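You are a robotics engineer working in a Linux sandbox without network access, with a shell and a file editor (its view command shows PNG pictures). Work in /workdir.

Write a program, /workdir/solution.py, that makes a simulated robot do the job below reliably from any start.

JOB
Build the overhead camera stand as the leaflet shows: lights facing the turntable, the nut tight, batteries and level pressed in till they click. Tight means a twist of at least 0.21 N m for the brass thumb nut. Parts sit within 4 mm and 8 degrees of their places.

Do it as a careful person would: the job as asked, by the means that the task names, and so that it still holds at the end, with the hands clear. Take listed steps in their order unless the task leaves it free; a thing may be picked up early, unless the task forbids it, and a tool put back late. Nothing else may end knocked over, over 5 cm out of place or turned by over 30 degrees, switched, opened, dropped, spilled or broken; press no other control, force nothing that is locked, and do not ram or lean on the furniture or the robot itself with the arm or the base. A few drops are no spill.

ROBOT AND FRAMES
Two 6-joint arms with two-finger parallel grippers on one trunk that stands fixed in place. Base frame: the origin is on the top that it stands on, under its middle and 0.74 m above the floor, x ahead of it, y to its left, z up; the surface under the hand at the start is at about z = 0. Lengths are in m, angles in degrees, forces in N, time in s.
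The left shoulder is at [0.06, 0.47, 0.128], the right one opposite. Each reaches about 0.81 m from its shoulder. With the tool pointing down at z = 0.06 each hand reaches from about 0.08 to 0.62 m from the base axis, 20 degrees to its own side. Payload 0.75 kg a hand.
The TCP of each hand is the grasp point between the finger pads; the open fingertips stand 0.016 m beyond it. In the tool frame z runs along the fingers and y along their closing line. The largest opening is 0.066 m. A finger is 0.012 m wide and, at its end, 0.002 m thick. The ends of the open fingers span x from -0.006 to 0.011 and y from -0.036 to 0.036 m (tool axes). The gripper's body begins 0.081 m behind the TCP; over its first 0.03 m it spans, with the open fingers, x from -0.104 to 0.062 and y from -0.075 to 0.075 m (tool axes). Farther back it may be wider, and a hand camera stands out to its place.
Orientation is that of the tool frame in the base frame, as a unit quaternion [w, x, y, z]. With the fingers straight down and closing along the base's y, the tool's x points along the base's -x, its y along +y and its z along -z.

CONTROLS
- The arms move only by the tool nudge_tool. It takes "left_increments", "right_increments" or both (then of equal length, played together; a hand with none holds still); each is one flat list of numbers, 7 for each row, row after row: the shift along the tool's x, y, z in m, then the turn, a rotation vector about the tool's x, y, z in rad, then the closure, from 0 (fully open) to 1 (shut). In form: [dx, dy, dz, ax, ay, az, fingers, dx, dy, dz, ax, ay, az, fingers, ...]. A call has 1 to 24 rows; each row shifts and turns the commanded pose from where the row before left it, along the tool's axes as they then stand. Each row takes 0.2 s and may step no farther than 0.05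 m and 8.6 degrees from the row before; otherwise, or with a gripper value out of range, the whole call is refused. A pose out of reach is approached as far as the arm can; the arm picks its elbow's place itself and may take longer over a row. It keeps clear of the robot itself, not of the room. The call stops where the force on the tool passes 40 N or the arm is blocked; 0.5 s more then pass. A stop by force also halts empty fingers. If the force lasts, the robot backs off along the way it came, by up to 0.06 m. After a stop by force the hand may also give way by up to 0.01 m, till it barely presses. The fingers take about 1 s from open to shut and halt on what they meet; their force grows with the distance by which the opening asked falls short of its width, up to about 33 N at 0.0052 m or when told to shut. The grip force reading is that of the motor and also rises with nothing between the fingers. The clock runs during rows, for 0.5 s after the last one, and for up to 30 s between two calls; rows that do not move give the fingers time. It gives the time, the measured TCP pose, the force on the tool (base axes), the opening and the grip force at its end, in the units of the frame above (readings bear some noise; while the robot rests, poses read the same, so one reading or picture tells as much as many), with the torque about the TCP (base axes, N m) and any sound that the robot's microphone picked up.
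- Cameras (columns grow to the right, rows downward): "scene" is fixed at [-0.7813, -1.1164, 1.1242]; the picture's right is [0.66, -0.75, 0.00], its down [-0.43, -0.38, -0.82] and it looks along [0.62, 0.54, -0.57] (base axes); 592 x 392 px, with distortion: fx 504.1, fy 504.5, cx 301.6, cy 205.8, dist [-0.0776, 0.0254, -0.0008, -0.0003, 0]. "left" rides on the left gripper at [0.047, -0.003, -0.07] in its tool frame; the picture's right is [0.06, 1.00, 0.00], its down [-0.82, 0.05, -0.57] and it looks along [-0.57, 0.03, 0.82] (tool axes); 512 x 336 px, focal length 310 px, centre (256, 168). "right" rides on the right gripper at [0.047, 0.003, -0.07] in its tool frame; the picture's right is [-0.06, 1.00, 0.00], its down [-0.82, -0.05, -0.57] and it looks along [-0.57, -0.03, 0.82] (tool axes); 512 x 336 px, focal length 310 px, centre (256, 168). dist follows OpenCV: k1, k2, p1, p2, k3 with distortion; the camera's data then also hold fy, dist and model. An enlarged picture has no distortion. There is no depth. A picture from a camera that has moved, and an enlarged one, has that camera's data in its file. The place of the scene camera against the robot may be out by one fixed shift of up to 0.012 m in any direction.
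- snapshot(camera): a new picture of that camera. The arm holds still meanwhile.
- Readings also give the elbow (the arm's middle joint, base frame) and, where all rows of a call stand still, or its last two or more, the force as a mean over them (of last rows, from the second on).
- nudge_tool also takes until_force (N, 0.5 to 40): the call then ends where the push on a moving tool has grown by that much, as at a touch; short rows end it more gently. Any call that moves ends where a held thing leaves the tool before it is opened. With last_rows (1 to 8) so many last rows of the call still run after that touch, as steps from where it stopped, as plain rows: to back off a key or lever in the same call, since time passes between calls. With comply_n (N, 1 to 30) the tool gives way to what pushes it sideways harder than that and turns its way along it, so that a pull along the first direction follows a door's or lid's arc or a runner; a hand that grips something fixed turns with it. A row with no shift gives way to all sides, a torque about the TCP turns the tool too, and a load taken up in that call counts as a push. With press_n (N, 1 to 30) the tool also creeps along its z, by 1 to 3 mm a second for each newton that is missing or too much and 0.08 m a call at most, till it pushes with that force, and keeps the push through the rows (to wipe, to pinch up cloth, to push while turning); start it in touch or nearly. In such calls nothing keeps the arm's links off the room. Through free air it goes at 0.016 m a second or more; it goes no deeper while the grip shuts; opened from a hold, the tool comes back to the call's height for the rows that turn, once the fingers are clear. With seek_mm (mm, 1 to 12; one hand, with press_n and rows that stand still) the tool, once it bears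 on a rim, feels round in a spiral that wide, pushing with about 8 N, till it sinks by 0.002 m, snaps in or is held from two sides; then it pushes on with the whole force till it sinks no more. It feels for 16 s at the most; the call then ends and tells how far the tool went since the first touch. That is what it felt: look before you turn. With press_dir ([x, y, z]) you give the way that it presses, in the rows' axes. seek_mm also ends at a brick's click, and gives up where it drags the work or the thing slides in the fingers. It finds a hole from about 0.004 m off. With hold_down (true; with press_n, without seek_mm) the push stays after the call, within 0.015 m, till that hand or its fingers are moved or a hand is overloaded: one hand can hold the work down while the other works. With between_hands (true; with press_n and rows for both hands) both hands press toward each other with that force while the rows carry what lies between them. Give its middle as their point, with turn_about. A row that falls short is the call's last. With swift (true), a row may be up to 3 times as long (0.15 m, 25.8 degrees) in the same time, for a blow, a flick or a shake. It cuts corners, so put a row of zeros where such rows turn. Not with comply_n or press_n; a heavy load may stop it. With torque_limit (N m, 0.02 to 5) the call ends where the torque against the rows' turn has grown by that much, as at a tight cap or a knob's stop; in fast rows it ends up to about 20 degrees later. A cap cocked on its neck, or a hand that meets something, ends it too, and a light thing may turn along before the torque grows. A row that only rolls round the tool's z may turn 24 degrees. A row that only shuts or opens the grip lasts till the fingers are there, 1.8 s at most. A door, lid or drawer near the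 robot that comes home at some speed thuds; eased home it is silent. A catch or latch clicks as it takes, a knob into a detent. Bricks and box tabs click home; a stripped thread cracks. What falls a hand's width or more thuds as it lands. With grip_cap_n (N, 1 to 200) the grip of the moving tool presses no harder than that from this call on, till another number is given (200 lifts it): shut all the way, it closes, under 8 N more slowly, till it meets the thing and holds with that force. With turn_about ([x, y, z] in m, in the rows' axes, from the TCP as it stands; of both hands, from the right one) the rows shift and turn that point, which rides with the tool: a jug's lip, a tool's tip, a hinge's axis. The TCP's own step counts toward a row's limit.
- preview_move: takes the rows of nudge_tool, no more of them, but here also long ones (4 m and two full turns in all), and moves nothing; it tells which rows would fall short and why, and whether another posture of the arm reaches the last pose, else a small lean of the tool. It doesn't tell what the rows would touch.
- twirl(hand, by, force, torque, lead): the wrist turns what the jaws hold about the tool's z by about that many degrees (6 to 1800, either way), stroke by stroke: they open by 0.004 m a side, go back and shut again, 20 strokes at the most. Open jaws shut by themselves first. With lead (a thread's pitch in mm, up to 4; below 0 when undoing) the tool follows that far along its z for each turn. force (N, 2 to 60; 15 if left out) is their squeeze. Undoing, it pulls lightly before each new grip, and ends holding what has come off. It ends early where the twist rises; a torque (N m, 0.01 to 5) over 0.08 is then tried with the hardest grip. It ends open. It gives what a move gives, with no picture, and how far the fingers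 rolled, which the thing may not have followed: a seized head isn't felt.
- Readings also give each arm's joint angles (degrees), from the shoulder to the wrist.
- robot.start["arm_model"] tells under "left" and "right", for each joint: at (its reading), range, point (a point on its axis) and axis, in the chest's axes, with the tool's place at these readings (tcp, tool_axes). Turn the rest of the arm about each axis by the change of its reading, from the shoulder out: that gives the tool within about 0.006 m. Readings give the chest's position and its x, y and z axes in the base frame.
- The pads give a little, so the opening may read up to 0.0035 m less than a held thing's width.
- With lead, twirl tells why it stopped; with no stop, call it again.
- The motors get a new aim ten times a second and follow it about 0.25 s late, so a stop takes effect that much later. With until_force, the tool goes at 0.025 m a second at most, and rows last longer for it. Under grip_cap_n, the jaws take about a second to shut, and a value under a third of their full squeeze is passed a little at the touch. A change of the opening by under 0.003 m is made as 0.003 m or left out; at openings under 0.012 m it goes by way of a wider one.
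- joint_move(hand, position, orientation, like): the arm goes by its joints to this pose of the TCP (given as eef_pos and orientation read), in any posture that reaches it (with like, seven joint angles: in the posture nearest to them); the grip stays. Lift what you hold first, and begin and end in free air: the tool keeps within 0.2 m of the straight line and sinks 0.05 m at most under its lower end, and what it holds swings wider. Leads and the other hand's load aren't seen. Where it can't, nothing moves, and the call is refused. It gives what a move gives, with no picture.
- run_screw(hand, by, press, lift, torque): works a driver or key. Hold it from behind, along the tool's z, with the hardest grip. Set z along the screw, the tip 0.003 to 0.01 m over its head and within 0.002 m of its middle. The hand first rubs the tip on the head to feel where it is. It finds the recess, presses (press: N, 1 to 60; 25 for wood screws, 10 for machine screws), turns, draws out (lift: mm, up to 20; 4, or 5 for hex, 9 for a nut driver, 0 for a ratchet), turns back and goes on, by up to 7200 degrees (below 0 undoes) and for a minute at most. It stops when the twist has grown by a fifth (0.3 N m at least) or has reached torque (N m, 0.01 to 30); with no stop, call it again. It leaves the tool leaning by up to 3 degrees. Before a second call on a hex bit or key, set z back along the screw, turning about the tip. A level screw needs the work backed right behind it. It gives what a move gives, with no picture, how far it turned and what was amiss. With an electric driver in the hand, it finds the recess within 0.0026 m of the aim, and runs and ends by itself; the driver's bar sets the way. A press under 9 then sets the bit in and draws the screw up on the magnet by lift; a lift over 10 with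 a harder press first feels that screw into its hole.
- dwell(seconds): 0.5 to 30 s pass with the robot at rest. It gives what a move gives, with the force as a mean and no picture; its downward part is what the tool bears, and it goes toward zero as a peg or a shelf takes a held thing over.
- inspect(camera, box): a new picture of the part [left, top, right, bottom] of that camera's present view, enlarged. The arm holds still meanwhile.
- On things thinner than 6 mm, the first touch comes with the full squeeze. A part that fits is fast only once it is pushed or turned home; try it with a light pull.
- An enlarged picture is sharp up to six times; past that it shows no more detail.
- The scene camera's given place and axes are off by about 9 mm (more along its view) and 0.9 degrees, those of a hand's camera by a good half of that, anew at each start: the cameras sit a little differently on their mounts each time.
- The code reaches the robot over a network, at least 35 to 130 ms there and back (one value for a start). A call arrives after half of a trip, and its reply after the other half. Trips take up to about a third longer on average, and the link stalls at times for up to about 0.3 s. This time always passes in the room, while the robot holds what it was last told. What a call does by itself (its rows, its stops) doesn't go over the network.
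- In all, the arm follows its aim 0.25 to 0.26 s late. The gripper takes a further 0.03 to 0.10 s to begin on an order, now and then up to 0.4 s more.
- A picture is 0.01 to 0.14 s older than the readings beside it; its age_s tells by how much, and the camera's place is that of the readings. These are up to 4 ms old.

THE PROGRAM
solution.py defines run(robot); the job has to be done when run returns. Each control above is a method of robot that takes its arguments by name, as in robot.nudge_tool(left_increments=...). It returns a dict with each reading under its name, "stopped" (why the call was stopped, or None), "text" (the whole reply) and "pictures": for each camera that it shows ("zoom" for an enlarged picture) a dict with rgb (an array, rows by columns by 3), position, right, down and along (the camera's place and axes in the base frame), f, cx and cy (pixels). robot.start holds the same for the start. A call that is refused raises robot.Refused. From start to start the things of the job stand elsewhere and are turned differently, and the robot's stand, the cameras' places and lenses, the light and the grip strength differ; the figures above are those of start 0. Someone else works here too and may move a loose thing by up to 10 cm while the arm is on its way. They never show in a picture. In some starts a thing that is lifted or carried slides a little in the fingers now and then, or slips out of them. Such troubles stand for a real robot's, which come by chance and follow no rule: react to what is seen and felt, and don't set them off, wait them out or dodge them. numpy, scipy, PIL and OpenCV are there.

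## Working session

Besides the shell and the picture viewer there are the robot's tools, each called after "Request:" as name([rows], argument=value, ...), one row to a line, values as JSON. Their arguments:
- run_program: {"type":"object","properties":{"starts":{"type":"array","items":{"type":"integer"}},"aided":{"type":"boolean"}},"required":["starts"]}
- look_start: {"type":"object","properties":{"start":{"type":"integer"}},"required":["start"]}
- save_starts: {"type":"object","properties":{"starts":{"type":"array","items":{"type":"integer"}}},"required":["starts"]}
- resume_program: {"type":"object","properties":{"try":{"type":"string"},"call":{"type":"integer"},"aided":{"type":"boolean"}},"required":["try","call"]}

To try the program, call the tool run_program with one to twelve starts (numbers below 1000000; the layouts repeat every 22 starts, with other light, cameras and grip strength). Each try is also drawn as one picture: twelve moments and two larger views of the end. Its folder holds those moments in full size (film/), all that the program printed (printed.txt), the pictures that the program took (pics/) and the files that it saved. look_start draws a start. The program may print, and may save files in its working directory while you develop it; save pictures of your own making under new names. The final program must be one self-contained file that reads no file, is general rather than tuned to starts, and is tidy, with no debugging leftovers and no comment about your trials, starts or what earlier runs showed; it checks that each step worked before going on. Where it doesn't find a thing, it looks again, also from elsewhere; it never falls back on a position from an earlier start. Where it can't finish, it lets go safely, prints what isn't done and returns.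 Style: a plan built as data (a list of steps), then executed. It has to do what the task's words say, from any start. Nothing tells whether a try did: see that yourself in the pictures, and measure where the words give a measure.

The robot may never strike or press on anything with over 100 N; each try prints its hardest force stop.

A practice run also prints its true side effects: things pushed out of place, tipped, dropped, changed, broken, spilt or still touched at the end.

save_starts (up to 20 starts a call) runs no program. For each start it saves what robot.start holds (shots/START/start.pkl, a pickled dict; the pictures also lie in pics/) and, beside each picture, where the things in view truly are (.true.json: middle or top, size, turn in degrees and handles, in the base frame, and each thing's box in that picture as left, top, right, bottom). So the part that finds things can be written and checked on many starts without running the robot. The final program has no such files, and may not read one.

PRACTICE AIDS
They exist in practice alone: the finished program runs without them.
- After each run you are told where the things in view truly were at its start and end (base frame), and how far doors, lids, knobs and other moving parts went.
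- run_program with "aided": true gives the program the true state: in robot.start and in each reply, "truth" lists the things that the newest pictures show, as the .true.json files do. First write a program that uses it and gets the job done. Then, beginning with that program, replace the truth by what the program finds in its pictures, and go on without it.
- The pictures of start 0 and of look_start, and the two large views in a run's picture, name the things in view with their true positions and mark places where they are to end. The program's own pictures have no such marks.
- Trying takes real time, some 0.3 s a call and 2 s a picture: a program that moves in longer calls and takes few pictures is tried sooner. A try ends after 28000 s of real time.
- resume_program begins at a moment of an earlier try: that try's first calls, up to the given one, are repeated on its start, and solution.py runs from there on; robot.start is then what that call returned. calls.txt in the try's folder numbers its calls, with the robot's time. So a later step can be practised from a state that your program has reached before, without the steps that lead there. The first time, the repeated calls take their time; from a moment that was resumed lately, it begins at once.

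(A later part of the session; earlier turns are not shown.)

```bash
cd /workdir; cat src/i_route.py src/j_survey.py
```

```text
# ---------------------------------------------------------------- choosing hands, grips and ways to pass a thing on

RELAY_COST, HANDOVER_COST = 4.0, 5.0
LOWEST_POINTS = np.vstack([solid.high for solid in HAND.solids] + [solid.low for solid in HAND.solids])
AIR_PLACES = shift(x=[250, 200, 300], z=[260, 340, 340])
AIR_TURNS = np.array([np.eye(4), *turn("x", [-90, -45, 45, 90]), *turn("y", [-90, -45, 45, 90])])
Move = namedtuple("Move", "arm grip width to pose")


def opening(width):
    return np.minimum(width + 13, WIDEST)


def reach_cost(arm, hands, lift):
    """How awkward each hand pose is, with its way in along the fingers and its way up."""
    cost = np.full(hands.shape[:-2], np.inf)
    fine = (hands[..., 2, 2] < 0.15) & ((hands[..., 2, :3] @ LOWEST_POINTS.T).min(-1) + hands[..., 2, 3] > 8)
    hands = hands[fine]
    joints = arm.kinematics.solve(np.array([hands, hands @ shift(z=-STAND_OFF), shift(z=lift) @ hands]))
    leeway = np.where(np.ptp(joints, axis=0).max(-1) < 60, arm.leeway(joints).min(0), 0)
    stretch = np.maximum(np.linalg.norm(hands[:, :2, 3] - arm.kinematics.shoulder[:2], axis=1) - 500, 0)
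    awkward = ((180 - lean(hands)) / 45) ** 2 + (joints[0, :, 3] / 70) ** 2 + (stretch / 130) ** 2
    cost[fine] = np.where(leeway > 3, awkward + 12 / np.maximum(leeway, 1), np.inf)
    return cost


class Stations:
    """Poses of a thing, with the cost of holding it there for each pose, arm, twin and grip."""

    def __init__(self, route, poses, lift):
        self.route, self.poses, self.lift, self.checked = route, poses, lift, set()
        self.cost = np.array([[reach_cost(arm, self.hands(index), lift) for arm in route.cell.arms]
                              for index in range(len(poses))], np.float32).reshape(-1, 2, *route.holds.shape[:2])

    def hands(self, index):
        return self.poses[index] @ self.route.holds

    def check(self, index, with_other_arm=False):
        """Adds what is in the way at one station to its costs. Tells whether that was new."""
        if index in self.checked:
            return False
        self.checked.add(index)
        cell, thing = self.route.cell, self.route.thing
        for arm, cost in zip(cell.arms, self.cost[index]):
            obstacles = cell.obstacles(arm, [thing], alone=not with_other_arm)
            itself = [(thing.shape, self.poses[index])]
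            for up, back, width, there in ((0, 0, 0, itself), (0, STAND_OFF / 2, 0, itself), (0, STAND_OFF, WIDEST, []),
                                           (self.lift / 2, 0, 0, []), (self.lift, 0, 0, [])):
                fine = np.nonzero(np.isfinite(cost))
                hands = shift(z=up) @ self.hands(index)[fine] @ shift(z=-back)
                gaps = opening(np.maximum(thing.kind.widths[fine[1]], width))
                room = cell.room(arm, arm.kinematics.solve(hands), gaps, obstacles + there, enough=12)
                cost[fine] += np.where(room > 1, 0.6 * (1 - room / 12) ** 2, np.inf)
            for pose in cell.shunned:
                fine = np.nonzero(np.isfinite(cost))
                cost[fine] += 0.7 * (np.abs(self.hands(index)[fine] - pose) @ [1, 1, 1, 0.02] < 0.4).all(-1)
        return True


class Route:
    """The cheapest chain of grips that takes a thing to a pose, if need be by the table or from hand to hand."""

    def __init__(self, cell, thing, goal, lift, keep_grip):
        self.cell, self.thing = cell, thing
        self.grips, self.holder, self.keep_grip = thing.kind.grips.copy(), cell.holder(thing), keep_grip
        if keep_grip:
            distance, angle = gap_between(thing.twins[:, None] @ self.grips, inverse(thing.pose))
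            twin, self.present = np.unravel_index(np.argmin(distance + angle), distance.shape)
            thing.turn_over(thing.twins[twin])
            self.grips[self.present] = inverse(thing.pose)
        self.holds = thing.twins[:, None] @ self.grips
        self.seat = Stations(self, goal[None], lift)
        self.seat.check(0)
        self.table = self.air = self.clash = None

    def first_costs(self):
        """The cost of starting with each arm, twin and grip."""
        cost = np.full(self.seat.cost.shape[1:], np.inf)
        if self.keep_grip:
            cost[self.cell.arms.index(self.holder), 0, self.present] = 0
            return cost
        start = Stations(self, self.thing.world()[None], 0 if self.holder else self.cell.lift_for(self.thing))
        if self.holder:
            start.cost[0, self.cell.arms.index(self.holder)] = np.inf
        start.check(0, with_other_arm=bool(self.holder))
        return start.cost[0] + self.thing.kind.grip_costs

    def table_poses(self):
        """Ways to set the thing down on free spots, spread over the part of the table that the arms share best."""
        cell, kind, (x0, x1, y0, y1) = self.cell, self.thing.kind, self.cell.table
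        spots = grid(np.arange(x0 + 60, x1 - 60, 30), np.arange(max(y0 + 60, -480), min(y1 - 60, 480), 30))
        turns = np.array([turn("z", yaw) @ rest for rest in kind.rests for yaw in range(0, 360, 45)]).reshape(-1, 4, 4)
        poses = shift(*spots.T)[:, None] @ turns
        obstacles = cell.obstacles(cell.arms[0], [self.thing], alone=True)[1:] + [cell.feet[cell.arms[0]]]
        room = room_between([(kind.cloud, poses.reshape(-1, 4, 4))], obstacles, np.full(poses.size // 16, 35.0))
        room = room.reshape(poses.shape[:2])
        farthest = np.max([np.linalg.norm(spots - arm.kinematics.shoulder[:2], axis=1) for arm in cell.arms], 0)
        chosen = []
        for index in np.argsort(farthest - 4 * room.max(1, initial=0)):
            if np.any(room[index] > 14) and np.all(np.linalg.norm(spots[chosen] - spots[index], axis=1) > 70):
                chosen.append(index)
        return poses[chosen[:14]][room[chosen[:14]] > 14]

    def add_relays(self):
        self.table = Stations(self, self.table_poses(), LIFT)
        self.table.cost[lean(self.table.poses) > 45] += 1
        poses = AIR_PLACES[:, None, None] @ turn("z", np.arange(0, 360, 45))[:, None] @ AIR_TURNS
        self.air = Stations(self, poses.reshape(-1, 4, 4) @ shift(*-self.thing.shape.middle), 0)
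        distance = np.linalg.norm(carry(self.grips, PAD)[:, None, None] - carry(self.holds, PAD), axis=-1)
        apart = np.einsum("gi,thi->gth", self.grips[:, :3, 2], self.holds[..., :3, 2]) < 0.4
        crossed = np.abs(np.einsum("gi,thi->gth", self.grips[:, :3, 1], self.holds[..., :3, 1])) < 0.3
        self.clash = np.where(apart & (crossed | (distance > 20)), 0, np.inf).astype(np.float32)
        self.cleared = set()

    def check_clash(self, grip):
        """Rules out the second hand's grips that would meet the first hand. Tells whether that was new."""
        if grip in self.cleared:
            return False
        self.cleared.add(grip)
        fine, widths = np.nonzero(np.isfinite(self.clash[grip])), self.thing.kind.widths
        second = [(cloud, self.holds[fine]) for cloud in HAND_CLOUDS] + [
            (cloud, self.holds[fine] @ shift(y=side * opening(widths[fine[1]]) / 2))
            for side in FINGERS for cloud in FINGER_CLOUDS[side]]
        first = [(HAND, self.grips[grip])] + [
            (FINGERS[side], self.grips[grip] @ shift(y=side * widths[grip] / 2)) for side in FINGERS]
        room = room_between(second, first, np.full(len(fine[0]), 16.0))
        self.clash[grip][fine] = np.where(room > 7, 1 - room / 16, np.inf)
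        return True

    def taking(self, stations, rest):
        return stations.cost + (rest + self.thing.kind.grip_costs).astype(np.float32)[:, None]

    def onward(self, rest):
        """Given the cost still to come for each arm and grip: that of going by each table and air station first."""
        by_table = self.table.cost.min(2) + self.taking(self.table, rest).min((1, 2, 3), keepdims=True)[:, 0] + RELAY_COST
        by_air = self.air.cost[:, :, 0] + HANDOVER_COST
        for giver in (0, 1):
            taking = self.taking(self.air, rest)[:, 1 - giver].reshape(len(by_air), -1)
            best = np.argsort(taking, 1)[:, :60]
            both = self.clash.reshape(len(self.grips), -1)[:, best] + np.take_along_axis(taking, best, 1)
            by_air[:, giver] += both.min(2).T
        return {"table": (self.table, by_table), "air": (self.air, by_air)}

    def chain(self, first):
        """The cheapest moves by the costs known so far, each as (arm, twin, grip, to, stations, index)."""
        levels = [{"seat": (self.seat, self.seat.cost.min(2))}]
        rests = [self.seat.cost[0].min(1)]
        for _ in range(2 if self.table else 0):
            levels.append({**levels[0], **self.onward(rests[-1])})
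            rests.append(np.concatenate([cost for _, cost in levels[-1].values()]).min(0))
        total, moves = first + rests.pop()[:, None], []
        if np.isinf(total).all():
            raise Trouble(f"no way to take the {self.thing.name} to its place")
        while True:
            (arm, twin, grip), ways = np.unravel_index(np.argmin(total), total.shape), levels.pop()
            to = min(ways, key=lambda name: ways[name][1][:, arm, grip].min(initial=np.inf))
            stations, index = ways[to][0], np.argmin(ways[to][1][:, arm, grip])
            moves.append((arm, twin, grip, to, stations, index))
            if to == "seat":
                return moves
            total = self.taking(stations, rests.pop())[index]
            if to == "air":
                total[arm], total[1 - arm] = np.inf, total[1 - arm] + self.clash[grip]

    def best(self):
        """The next move: which arm holds the thing how, and where it takes it."""
        first, direct = self.first_costs(), self.seat.cost[0].min(1)[:, None]
        if not (first + direct).min() < first.min() + direct.min() + RELAY_COST:
            self.add_relays()
        moves = self.chain(first)
        while any([stations.check(index) | (to == "air" and self.check_clash(grip))
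                   for _, _, grip, to, stations, index in moves]):
            moves = self.chain(first)
        (arm, twin, grip, to, stations, index), thing = moves[0], self.thing
        pose = stations.poses[index] @ thing.twins[0 if to == "air" else np.argmin(stations.cost[index, arm, :, grip])]
        return Move(self.cell.arms[arm], self.holds[twin, grip], thing.kind.widths[grip], to, pose)
# ---------------------------------------------------------------- calibration of the arms on the stand's base


def fit_mount(arm, pictures):
    """Finds where the camera sits on the hand from the outlines of the open fingers."""
    mount, sightings = Frame(arm.mount, spread((6, 6, 9, 0.7, 0.7, 0.7))), []
    for picture in map(copy, pictures):
        picture.eye = mount
        sightings += [Sighting(picture, shape, Frame(frame.pose)) for shape, frame in picture.bodies[:2]]
    search(mount, sightings, 700)
    refine(sightings)
    arm.mount = mount.pose
    return mount.cov


def calibration_postures(cell, arm, target, count=7):
    """High postures that look at the target and differ as much as they can."""
    around, height, distance, roll = np.random.default_rng(0).uniform([0, 43, 330, 0], [360, 88, 560, 360], (4000, 4)).T
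    hands = (shift(*target) @ turn("z", around) @ turn("y", -90 - height) @ shift(z=-distance)
             @ turn("z", roll) @ turn("x", -12) @ inverse(arm.mount))
    joints, points = arm.kinematics.solve(hands), carry(hands, np.vstack([LOWEST_POINTS, PAD]))
    joints = joints[(arm.leeway(joints) > 10) & (np.abs(joints[:, 3]) < 60) & (points[..., 2].min(1) > 320)
                    & (points[..., 0].min(1) > 80) & (points[..., 0].max(1) < 540)]
    joints = joints[cell.room(arm, joints, WIDEST, cell.obstacles(arm, alone=True), enough=45) > 44]
    scaled = joints * [1, 1, 1, 0.7, 1, 0.25]
    chosen = [np.argmin(np.linalg.norm((joints - arm.joints()) * JOINT_WEIGHTS, axis=1))]
    while len(chosen) < count:
        chosen.append(np.argmax(np.linalg.norm(scaled[:, None] - scaled[chosen], axis=-1).min(1)))
    return sorted(joints[chosen], key=lambda posture: abs(posture[5] - arm.joints()[5]))


def guess_base(cell, picture):
    """Poses of the base, either way round, that cover its colour in a picture."""
    view = Evidence(cell, picture, cell.things)
    spot = next(spots(cell, BASE, [view], PLATE_TOP), cell.base.middle())
    poses = shift(*spot[:2]) @ turn("z", np.arange(0, 180, 30))
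    pose = Silhouette([cell.base], [view]).climb(poses, BASE.shape.middle, (50, 50, 0, 0, 0, 16))[0]
    return [Frame(pose @ turn("z", flip), spread((10, 10, 22, 3, 3, 5))) for flip in (0, 180)]


def sight_base(picture, guesses):
    """Fits each guess at the base to a picture. Gives the best one, or None if the picture bears out none."""
    picture.eye.parent.anchor(picture.eye.parent.pose)
    supports = []
    for guess in guesses:
        sightings = [Sighting(picture, shape, frame, frame is guess) for shape, frame in picture.bodies + [(BASE.shape, guess)]]
        search(guess, sightings, 900)
        refine(sightings)
        supports.append(support_of(guess, sightings)[0])
    return guesses[np.argmax(supports)] if max(supports) > 0.66 else None


def calibrate(cell, mount_doubts):
    """Finds the joints' offsets, the cameras' mounts and the base's pose that explain views of the base best."""
    base, mounts = cell.base, [arm.mount for arm in cell.arms]
    mount_weights = [np.linalg.inv(np.linalg.cholesky(cov + spread([0.3] * 3 + [0.2] * 3))) for cov in mount_doubts]
    values, fixes = np.zeros(28), []

    def unpack(values):
        return values[:12].reshape(2, 6), values[12:24].reshape(2, 6), shift(*values[24:27]) @ turn("z", values[27])

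    def misfit(values):
        offsets, slips, pose = unpack(values)
        errors = [offsets.ravel() / 2.5, values[26:27], *map(np.dot, mount_weights, slips)]
        for k, motors, seen, weight in fixes:
            eye = cell.arms[k].kinematics.forward(motors + offsets[k]) @ mounts[k] @ motion(slips[k])
            errors.append(weight @ step_of(inverse(eye @ seen) @ pose))
        return np.concatenate(errors)

    for k, arm in enumerate(cell.arms):
        found = 0
        for posture in calibration_postures(cell, arm, base.middle()):
            cell.travel(arm, posture)
            picture = cell.shoot(arm, base.middle(), 430 if found else 680)
            eye, doubt = picture.eye.world(), np.repeat([12, 2.5], 3) / (1 + 0.6 * min(found, 2))
            guesses = [Frame(base.pose, spread(doubt, inverse(base.pose) @ eye))] if fixes else []
            fix = sight_base(picture, guesses + ([] if found else guess_base(cell, picture)))
            if not fix:
                continue
            if not fixes:
                values[24:] = *fix.pose[:2, 3], 0, heading(fix.pose)
            cov = fix.cov + spread([0.4] * 3 + [0.07] * 3, inverse(fix.pose) @ eye)
            fixes.append((k, arm.motors, inverse(eye) @ fix.pose, np.linalg.inv(np.linalg.cholesky(cov))))
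            found, values = found + 1, least_squares(misfit, values, loss="soft_l1").x
            offsets, slips, base.pose = unpack(values)
            for each, offset, mount, slip in zip(cell.arms, offsets, mounts, slips):
                each.goal = each.goal + offset - each.offsets
                each.offsets, each.mount = offset, mount @ motion(slip)
                each.frame.anchor(each.kinematics.forward(each.joints()), HAND_DOUBT)
        if found < 3:
            raise Failure(f"the {arm.hand} camera doesn't make out the base")
        cell.travel(arm, PARKED)
    base.lie_at(base.pose, (1, 1, 0.2, 0.05, 0.05, 0.3))


# ---------------------------------------------------------------- the first look round

LOOKOUT = np.array([0.0, -15, 75, 0, 85, 168])
UNEXPLORED = Kind("unexplored space", [], Shape(box(600, 2400, (0, 280), at=(560, 0)), spacing=500))
IN_HOLDER = (1, 1, 0.3, 1.5, 1.5, 2)
STOCK = [(RACK, [(kind, shift(0, y, 6)) for kind, y in ((DIFFUSER, -66), (DIFFUSER, -22), (WHITE_CARD, 22), (BLACK_CARD, 66))]),
         (BLOCK, [(kind, shift(x, 0, 6)) for kind, x in ((POST, -55), (COLUMN, 0), (POST, 55))]),
         *((kind, []) for kind in (TURNTABLE, BRACKET, LIGHT, LIGHT, BATTERY, BATTERY, CAMERA, NUT, LEVEL))]


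def look_round(cell, arm, waists):
    """Pictures from high over the table, one for each angle of the waist."""
    pictures = []
    arm.move([LOOKOUT + [30, 0, 0, 0, 0, -168], LOOKOUT + [30, 0, 0, 0, 0, 0]])
    for waist in waists:
        arm.move([LOOKOUT + [waist, 0, 0, 0, 0, 0]])
        arm.learn(0.4)
        pictures.append(cell.shoot(arm))
    arm.move([LOOKOUT + [30, 0, 0, 0, 0, 0], LOOKOUT + [30, 0, 0, 0, 0, -168], PARKED])
    return pictures


def balance(cell, arm, pictures):
    """Learns the table's colour, as an arm's camera shows it, from the most common colour in front of the robot."""
    points, tones = np.c_[grid(range(0, 450, 8), range(-500, 500, 8)), np.zeros(57 * 125)], []
    for evidence in (Evidence(cell, picture) for picture in pictures):
        pixels, shown = evidence.at(points)
        tones += list(evidence.tones[pixels][shown])
    tones = np.array(tones)
    middle = np.median(tones, 0)
    for width in (0.15, 0.07, 0.04):
        middle = np.median(tones[np.linalg.norm((tones - middle)[:, 1:], axis=1) < width], 0)
    arm.table_tone = arm.table_tone + middle


def find_table(cell, pictures):
    """Finds how far the table's colour reaches round the robot."""
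    cell.set_table(-400, 1000, -1100, 1100)
    points, votes = table_points(cell, 10, 0), -0.02
    for evidence in (Evidence(cell, picture) for picture in pictures):
        pixels, shown = evidence.at(points)
        votes = votes + shown * np.where(likelihood(evidence.tones[pixels], [BEIGE]) > 3, 1, -0.5)
    votes, edges = np.clip(votes, -0.5, 1), []
    for profile, places in ((votes[:, 60:160].sum(1), points[:, 0, 0]), (votes[50:90].sum(0), points[0, :, 1])):
        sums = np.cumsum(profile)
        edges += [places[np.argmin(sums[:len(sums) // 2])] + 5, places[np.argmax(sums)] + 5]
    cell.set_table(*edges)


def spot_base(cell, pictures):
    """Where the base's colour shows most in pictures from arms that aren't calibrated yet, or None."""
    return next(spots(cell, BASE, [Evidence(cell, picture) for picture in pictures], PLATE_TOP), None)


def take_stock(cell, pictures):
    """Finds the leaflet and all the parts; what the pictures don't show is searched for afterwards."""
    evidence, unseen = [Evidence(cell, picture) for picture in pictures], []
    for kind, contents in [(LEAFLET, [])] + STOCK:
        thing = Thing(kind, np.eye(4))
        cell.things += [thing] + [Thing(each, pose, spread(IN_HOLDER), thing) for each, pose in contents]
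        if locate_upright(cell, thing, evidence, LYING if kind is BATTERY else np.eye(4)):
            for each, member in product(evidence, cell.family(thing)):
                each.explain(member)
        else:
            thing.lie_at(shift(z=-FAR))
            unseen.append(thing)
    for thing in unseen:
        find(cell, thing, cell.base.middle(), 450, evidence)
        for each, member in product(evidence, cell.family(thing)):
            each.explain(member)


def survey(cell):
    """Calibrates both arms and finds the table and all that is on it."""
    for arm in cell.arms:
        arm.move([arm.motors + [0, -14, 0, 0, 0, 0]])
        arm.reset_aim(PARKED)
    pictures, mount_doubts = [], []
    for arm in cell.arms:
        own = look_round(cell, arm, (30, 3, 57, 84, 110))
        mount_doubts.append(fit_mount(arm, own[:3]))
        for picture in own:
            picture.eye.anchor(arm.mount, None, picture.eye.parent)
        balance(cell, arm, own)
        pictures += own
    find_table(cell, pictures)
    spot = spot_base(cell, pictures)
    if spot is None:
        spot = spot_base(cell, [picture for arm in cell.arms for picture in look_round(cell, arm, (44, 70, 97))])
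    if spot is None:
        raise Failure("the stand's base is nowhere to be seen")
    cell.base, cell.things = Thing(BASE, shift(*spot[:2])), [Thing(UNEXPLORED, np.eye(4))]
    calibrate(cell, mount_doubts)
    cell.base.built, cell.things = True, [cell.base]
    for picture in pictures:
        arm, hand = picture.arm, picture.eye.parent
        hand.anchor(arm.kinematics.forward(arm.kinematics.solve(hand.expected) + arm.offsets), HAND_DOUBT)
        picture.eye.anchor(arm.mount, None, hand)
    find_table(cell, pictures)
    take_stock(cell, pictures)
```

```bash
cd /workdir; cat src/k_skills.py src/l_nut.py
```

```text
# ---------------------------------------------------------------- taking, passing on and setting down


class Missing(Trouble):
    """A thing isn't where it was thought to be."""

    def __init__(self, thing):
        super().__init__(f"the {thing.name} is not where it was")
        self.thing = thing


def belied(thing, sightings):
    support, seen = support_of(thing, sightings)
    return support < 0.4 and seen > 60


def confirm(cell, pictures, things, point):
    """Fits the things, with what they stand on and what is near the point; they have to be there."""
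    wanted = {frame for thing in things + cell.near(point, 60) for frame in thing.lineage() if isinstance(frame, Thing)}
    unsure = [frame for thing in things for frame in thing.lineage()[::-1] if frame in wanted and not frame.built]
    for searched in (unsure, [frame for thing in things for frame in thing.lineage()[::-1] if frame in wanted]):
        sightings = cell.see(pictures, wanted, searched)
        missing = [thing for thing in things if belied(thing, sightings)]
        if not missing:
            break
    else:
        raise Missing(missing[0])
    for thing in wanted:
        if not thing.built:
            thing.expected = thing.pose
    return sightings


def examine(cell, thing):
    """Fits a thing to fresh pictures from two sides; it has to be there."""
    points, pictures = carry(thing.world(), thing.shape.patches[0][::5]), []
    for _ in range(2):
        pictures += filter(None, [cell.observe(cell.free_arms(), points, pictures, 2.6 * thing.shape.reach + 90)])
    confirm(cell, pictures + [cell.shoot(arm) for arm in cell.arms if arm.held is thing], [thing], thing.middle())


def close_view(cell, arm, thing):
    return cell.shoot(arm, thing.middle(), 2.6 * thing.shape.reach + 60)


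def close_in(arm, start, end):
    """Brings the open fingers round a thing, in another run if they stop too far off. Gives what they miss by."""
    for tries_left in (2, 1, 0):
        arm.run_in(start, end)
        miss = step_of(inverse(end) @ arm.frame.pose)
        if np.all(np.abs(miss[:3]) < [1.8, 1.5, 2.2]) or not tries_left:
            return miss
        arm.learn(0.7)
        arm.glide(start)


def take(cell, move, thing):
    """Grips a thing and lifts it, or takes it over from the other hand."""
    arm, grip, giver = move.arm, move.grip, cell.holder(thing)

    def short(distance):
        return thing.world() @ grip @ shift(z=-distance)

    if arm.gap < WIDEST - 3:
        arm.set_jaws(WIDEST)
    cell.travel(arm, arm.kinematics.solve(short(STAND_OFF)))
    confirm(cell, [close_view(cell, arm, thing)], [thing], thing.middle())
    arm.set_jaws(opening(move.width))
    points = carry(inverse(grip), thing.shape.edges.point)
    entry = min(21 - points[np.abs(points[:, 0] - PAD[0]) < 22, 2].min(), 35)
    arm.settle(short(entry + 15), short(entry), PAD, 1.2)
    confirm(cell, [cell.shoot(arm)], [thing], thing.middle())
    miss, lift = close_in(arm, short(entry + 15), short(0)), cell.lift_for(thing)
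    if not giver and np.ptp(carry(thing.world(), thing.shape.corners)[:, 2]) < 8:
        arm.glide(shift(z=-3.5) @ arm.goal_pose(), 2)
    arm.set_jaws(0)
    if not max(move.width - 4.5, 0.5) < arm.gap < move.width + 2:
        cell.shunned.append(short(0))
        let_go(arm, opening(move.width))
        if not giver:
            cell.lose(thing)
        raise Trouble(f"the fingers didn't close on the {thing.name}")
    grip = grip @ motion(miss * [1, 0, 1, 0, 1, 0])
    arm.held, arm.held_gap, thing.built = thing, arm.gap, False
    thing.anchor(inverse(grip), spread(IN_HAND, grip @ shift(*PAD)), arm.frame)
    if giver:
        let_go(giver, giver.gap + 14)
    else:
        arm.glide(shift(z=lift) @ arm.goal_pose(), 6)


def let_go(arm, gap):
    """Opens the fingers and draws them back."""
    arm.held = None
    arm.relax()
    arm.set_jaws(gap)
    arm.glide(arm.goal_pose() @ shift(z=-STAND_OFF))


def set_down(cell, arm, pose):
    """Stands the held thing on the table."""
    thing = arm.held

    def over(height):
        return shift(z=height) @ pose @ inverse(thing.pose)

    cell.travel(arm, arm.kinematics.solve(over(40)))
    confirm(cell, [cell.shoot(arm)], [thing], thing.middle())
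    arm.settle(over(30), over(10), PAD, 1.5)
    arm.run_in(over(30), over(-2.5))
    thing.lie_at(shift(*(thing.middle() - carry(pose, thing.shape.middle))[:2]) @ pose)
    let_go(arm, arm.gap + 14)
    confirm(cell, [close_view(cell, arm, thing)], [thing], thing.middle())


def bring(cell, thing, goal, lift):
    """Gets a thing into a hand that can put it at goal. Gives that arm."""
    for _ in range(5):
        if not cell.holder(thing):
            take(cell, Route(cell, thing, goal, lift, False).best(), thing)
        move = Route(cell, thing, goal, lift, True).best()
        if move.to == "seat":
            thing.turn_over(inverse(move.pose) @ goal)
            return move.arm
        if move.to == "table":
            set_down(cell, move.arm, move.pose)
        else:
            cell.travel(move.arm, move.arm.kinematics.solve(move.pose @ inverse(thing.pose)))
            take(cell, Route(cell, thing, goal, lift, False).best(), thing)
    raise Trouble(f"no grip that takes the {thing.name} to its place")


# ---------------------------------------------------------------- putting a part into its seat


class Fitting:
    """One hand lowers its part into a seat, whose mouth lies that much higher, while the other hand's camera watches."""

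    def __init__(self, cell, arm, seat, mouth):
        self.cell, self.arm, self.thing, self.seat, self.mouth = cell, arm, arm.held, seat, mouth
        self.watching = False

    def over(self, height):
        """The hand's pose with the part that high over its seat."""
        return shift(z=height) @ self.seat.world() @ inverse(self.thing.pose)

    def offset(self):
        return step_of(inverse(self.seat.world()) @ self.thing.world())

    def mating_points(self):
        """Points on the part's lower end and on the rim that it goes into."""
        radius = np.linalg.norm(self.thing.shape.corners[:, :2], axis=1).max() + 8
        own = self.thing.shape.edges.point
        own = own[(own[:, 2] < 25 + max(self.mouth - self.offset()[2], 0)) & (np.linalg.norm(own[:, :2], axis=1) < 60)]
        rim = carry(inverse(self.seat.pose), self.seat.parent.shape.edges.point)
        rim = rim[(np.linalg.norm(rim[:, :2], axis=1) < radius) & (rim[:, 2] > self.mouth - 15)]
        return np.vstack([carry(frame.world(), points[np.linspace(0, len(points) - 1, 24).astype(int)])
                          for frame, points in ((self.thing, own), (self.seat, rim))])

    def look(self):
        """Measures the part against its seat from three sides."""
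        cell, observer, points = self.cell, self.arm.peer, self.mating_points()
        field = 1.5 * self.thing.shape.reach + 140
        pictures = [cell.shoot(observer, points.mean(0), field)] if self.watching else []
        for _ in range(2 - len(pictures)):
            pictures += filter(None, [cell.observe([observer], points, pictures, field)])
        self.watching = bool(pictures)
        confirm(cell, pictures + [cell.shoot(self.arm)], [self.thing, self.seat.parent], points.mean(0))

    def line_up(self):
        """Rehearses the way down, ending just over the mouth, until it leads to the mouth's middle."""
        start, tip = self.mouth + 22, self.thing.pose[:3, 3]
        self.arm.settle(self.over(start), self.over(self.mouth + 8), tip, 1.5)
        for _ in range(3):
            before = self.offset()
            self.look()
            sure = np.linalg.norm((self.offset() - before)[:3]) < 3
            self.arm.settle(self.over(start), self.over(self.mouth + (4 if sure else 6)), tip, 0.6, 5)
            if sure:
                return

    def wiggle(self, height):
        """Circles a little with a light push, so that the part finds its way in."""
        around = turn("z", np.arange(0, 721, 45))[:, :3, 0] * (3.5 * np.sin(np.linspace(0, np.pi, 17)) ** 0.7)[:, None]
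        self.arm.move(self.arm.joints_for(shift(*around.T) @ self.over(height)))

    def enter(self):
        """Gets the part's lower end into the mouth."""
        inside = max(self.mouth - 6, -2)
        self.cell.travel(self.arm, self.arm.kinematics.solve(self.over(self.mouth + 30)))
        for _ in range(5):
            self.line_up()
            self.arm.run_in(self.over(self.mouth + 22), self.over(inside))
            if self.offset()[2] > self.mouth - 3:
                self.wiggle(inside)
            self.look()
            offset = self.offset()
            if offset[2] < self.mouth - 2.5 and np.linalg.norm(offset[:2]) < 2:
                return
            self.arm.glide(shift(z=self.mouth + 22 - inside) @ self.arm.goal_pose())
        raise Trouble(f"the {self.thing.name} doesn't go in")

    def lower(self, catch):
        """Goes on down to the height where a catch or thread begins, unless the part sticks before."""
        height = max(self.mouth - 6, -2)
        while height > catch - 2:
            height = max(height - 8, catch - 2)
            self.arm.glide(self.over(height), 4)
            if self.offset()[2] > max(height, catch) + 3.5:
                self.wiggle(height)
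            if self.offset()[2] > max(height, catch) + 6:
                return

    def release(self, rest):
        """Lets go and looks where the part has come to lie; it is expected at the height rest."""
        pose = self.seat.pose @ shift(z=(max(self.offset()[2], rest) + rest) / 2)
        self.thing.anchor(pose, spread((0.8, 0.8, 4 + (self.offset()[2] - rest) ** 2 / 9, 3, 3, 2)), self.seat.parent)
        let_go(self.arm, self.arm.gap + 12)
        self.look()


def push_home(cell, thing):
    """Presses on the middle of a thing's top with shut fingers. Tells whether it clicked."""
    top = [(0, 0, thing.shape.high[2])]
    holds = turn("z", np.arange(0, 360, 30))[:, None] @ np.array([grip for grip, _, _ in grips("y", 0, top, 0, (0, 15, 30), 7)])
    hands, choices = (thing.world() @ holds).reshape(-1, 4, 4), []
    for arm in cell.arms:
        room = cell.room(arm, arm.kinematics.solve(hands), 0, cell.obstacles(arm, [thing], alone=True), enough=10)
        choices += zip(reach_cost(arm, hands, LIFT) + np.where(room > 3, -room / 10, np.inf), [arm] * len(hands), hands)
    cost, arm, hand = min(choices, key=lambda choice: choice[0])
    if np.isinf(cost):
        raise Trouble(f"no hand can press the {thing.name}")
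    hold = inverse(thing.world()) @ hand

    def over(height):
        return shift(z=height) @ thing.world() @ hold

    cell.travel(arm, arm.kinematics.solve(over(LIFT)))
    confirm(cell, [close_view(cell, arm, thing)], [thing], thing.middle())
    arm.set_jaws(0)
    arm.settle(over(22), over(4), TIP, 1.0)
    arm.run_in(over(22), over(-3))
    clicked = arm.press(TIP)
    thing.anchor(thing.pose, spread((0.8, 0.8, 6, 1.5, 1.5, 2)), thing.parent)
    arm.glide(shift(z=LIFT) @ arm.goal_pose())
    examine(cell, thing)
    return clicked
# ---------------------------------------------------------------- running the nut down

STROKE_STEP = 5
TIGHT, SURE_TWIST, AMPLE_TWIST = 0.21, 0.28, 0.32  # N m


def best_stroke(cell, axis, nut):
    """The arm, and its hand's poses about the nut's axis, for the best clockwise stroke from flat to flat."""
    strokes = []
    for arm in cell.arms:
        obstacles = cell.obstacles(arm, [nut], alone=True)
        for grip, _, _ in grips("y", NUT_FLATS, [(0, 0, 10.5)], tilts=range(0, 41, 8)):
            hands = turn("z", np.arange(0, -720, -STROKE_STEP)) @ grip
            joints = arm.kinematics.solve(axis @ hands)
            fine = arm.leeway(joints) > 6
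            if fine.any():
                fine[fine] = cell.room(arm, joints[fine], opening(NUT_FLATS), obstacles, enough=6) > 3
            fine[:-1] &= np.abs(np.diff(joints, axis=0)).max(1) < 3 * STROKE_STEP
            for first in range(0, len(hands) // 2, 30 // STROKE_STEP):
                angle = (np.argmin(np.r_[fine[first:], False]) - 1) * STROKE_STEP // 30 * 30
                if angle > 0:
                    stroke = slice(first, first + angle // STROKE_STEP + 1)
                    cost = 200 / angle + (180 - lean(grip)) / 30 + np.mean(12 / arm.leeway(joints[stroke]))
                    strokes.append((cost, arm, hands[stroke]))
    if not strokes:
        raise Trouble("no hand can turn the nut")
    return min(strokes, key=lambda stroke: stroke[0])[1:]


def stroke(arm, axis, length, earlier):
    """Turns the gripped nut until the stroke ends, the twist is ample or the fingers slip.

    The twist is what the hand reads beyond its readings in the earlier strokes. Gives the angle and the highest twist.
    """
    arm.goal = 0.3 * arm.goal + 0.7 * arm.joints()
    arm.set_jaws(0)
    grip, gap, centre = inverse(axis) @ arm.goal_pose(), arm.gap, carry(inverse(arm.frame.pose), axis[:3, 3])
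    if not NUT_FLATS - 3 < gap < NUT_FLATS + 2:
        return 0, 0.0
    angle, twist, peak, readings = 0, 0.0, 0.0, []
    while angle < length and peak < AMPLE_TWIST and (peak < TIGHT or twist > peak - 0.1):
        step = min(12 if twist < 0.07 else 3, length - angle)
        angle += step
        arm.lean_on(PAD, -5 * UP)
        stopped = arm.follow(arm.joints_for(axis @ turn("z", [step / 2 - angle, -angle]) @ grip))
        reading = (arm.torque + np.cross((arm.frame.pose - axis)[:3, 3] / 1000, arm.force))[2]
        readings.append((angle, reading))
        twist = reading - np.median([np.interp(angle, *each) for each in earlier]) if earlier else 0.0
        peak = max(peak, twist)
        aside = np.linalg.norm((carry(arm.frame.pose, centre) - axis[:3, 3])[:2])
        if stopped or abs(arm.gap - gap) > 1.2 or aside > 4:
            break
    if angle == length:
        earlier.append(np.transpose(readings))
    return angle, peak


def tighten(cell, nut, seat):
    """Runs the nut down to its seat on the column, stroke by stroke, till it takes the twist that is asked."""
    def axis():
        return nut.outer() @ shift(z=nut.pose[2, 3]) @ turn("z", heading(nut.pose))

    arm, hands = best_stroke(cell, axis(), nut)
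    length, back = (len(hands) - 1) * STROKE_STEP, shift(z=-20)
    cell.travel(arm, arm.kinematics.solve(axis() @ hands[0] @ shift(z=-STAND_OFF)))
    arm.set_jaws(opening(NUT_FLATS))
    confirm(cell, [close_view(cell, arm, nut)], [nut], nut.middle())
    arm.settle(axis() @ hands[0] @ back @ back, axis() @ hands[0] @ back, PAD, 1.2)
    watching, earlier, unseen, stalls = cell.observe([arm.peer], carry(nut.world(), nut.shape.corners)), [], 0, 0
    for _ in range(4000 // length + 4):
        close_in(arm, axis() @ hands[0] @ back, axis() @ hands[0])
        angle, twist = stroke(arm, axis(), length, earlier)
        arm.strain = np.zeros(6)
        arm.move([arm.goal])
        arm.set_jaws(opening(NUT_FLATS))
        arm.glide(arm.goal_pose() @ back)
        unseen += angle
        if unseen > 230 or angle < length or twist > TIGHT:
            nut.anchor(nut.pose @ turn("z", -(angle % 30)), spread((0.4, 0.4, 1.5, 1, 1, 8)), nut.parent)
            pictures = [close_view(cell, each, nut) for each in (cell.arms if watching else [arm])]
            confirm(cell, pictures, [nut], nut.middle())
            unseen, down = 0, (nut.pose - seat)[2, 3] < 1.5
            stalls += angle < length
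            if down and twist > (SURE_TWIST if stalls < 3 else TIGHT):
                arm.glide(arm.goal_pose() @ back)
                return
            if stalls > 5:
                break
        arm.move(arm.joints_for(axis() @ hands[round(angle / STROKE_STEP)::-3] @ back))
    raise Trouble("the nut doesn't come tight")
```

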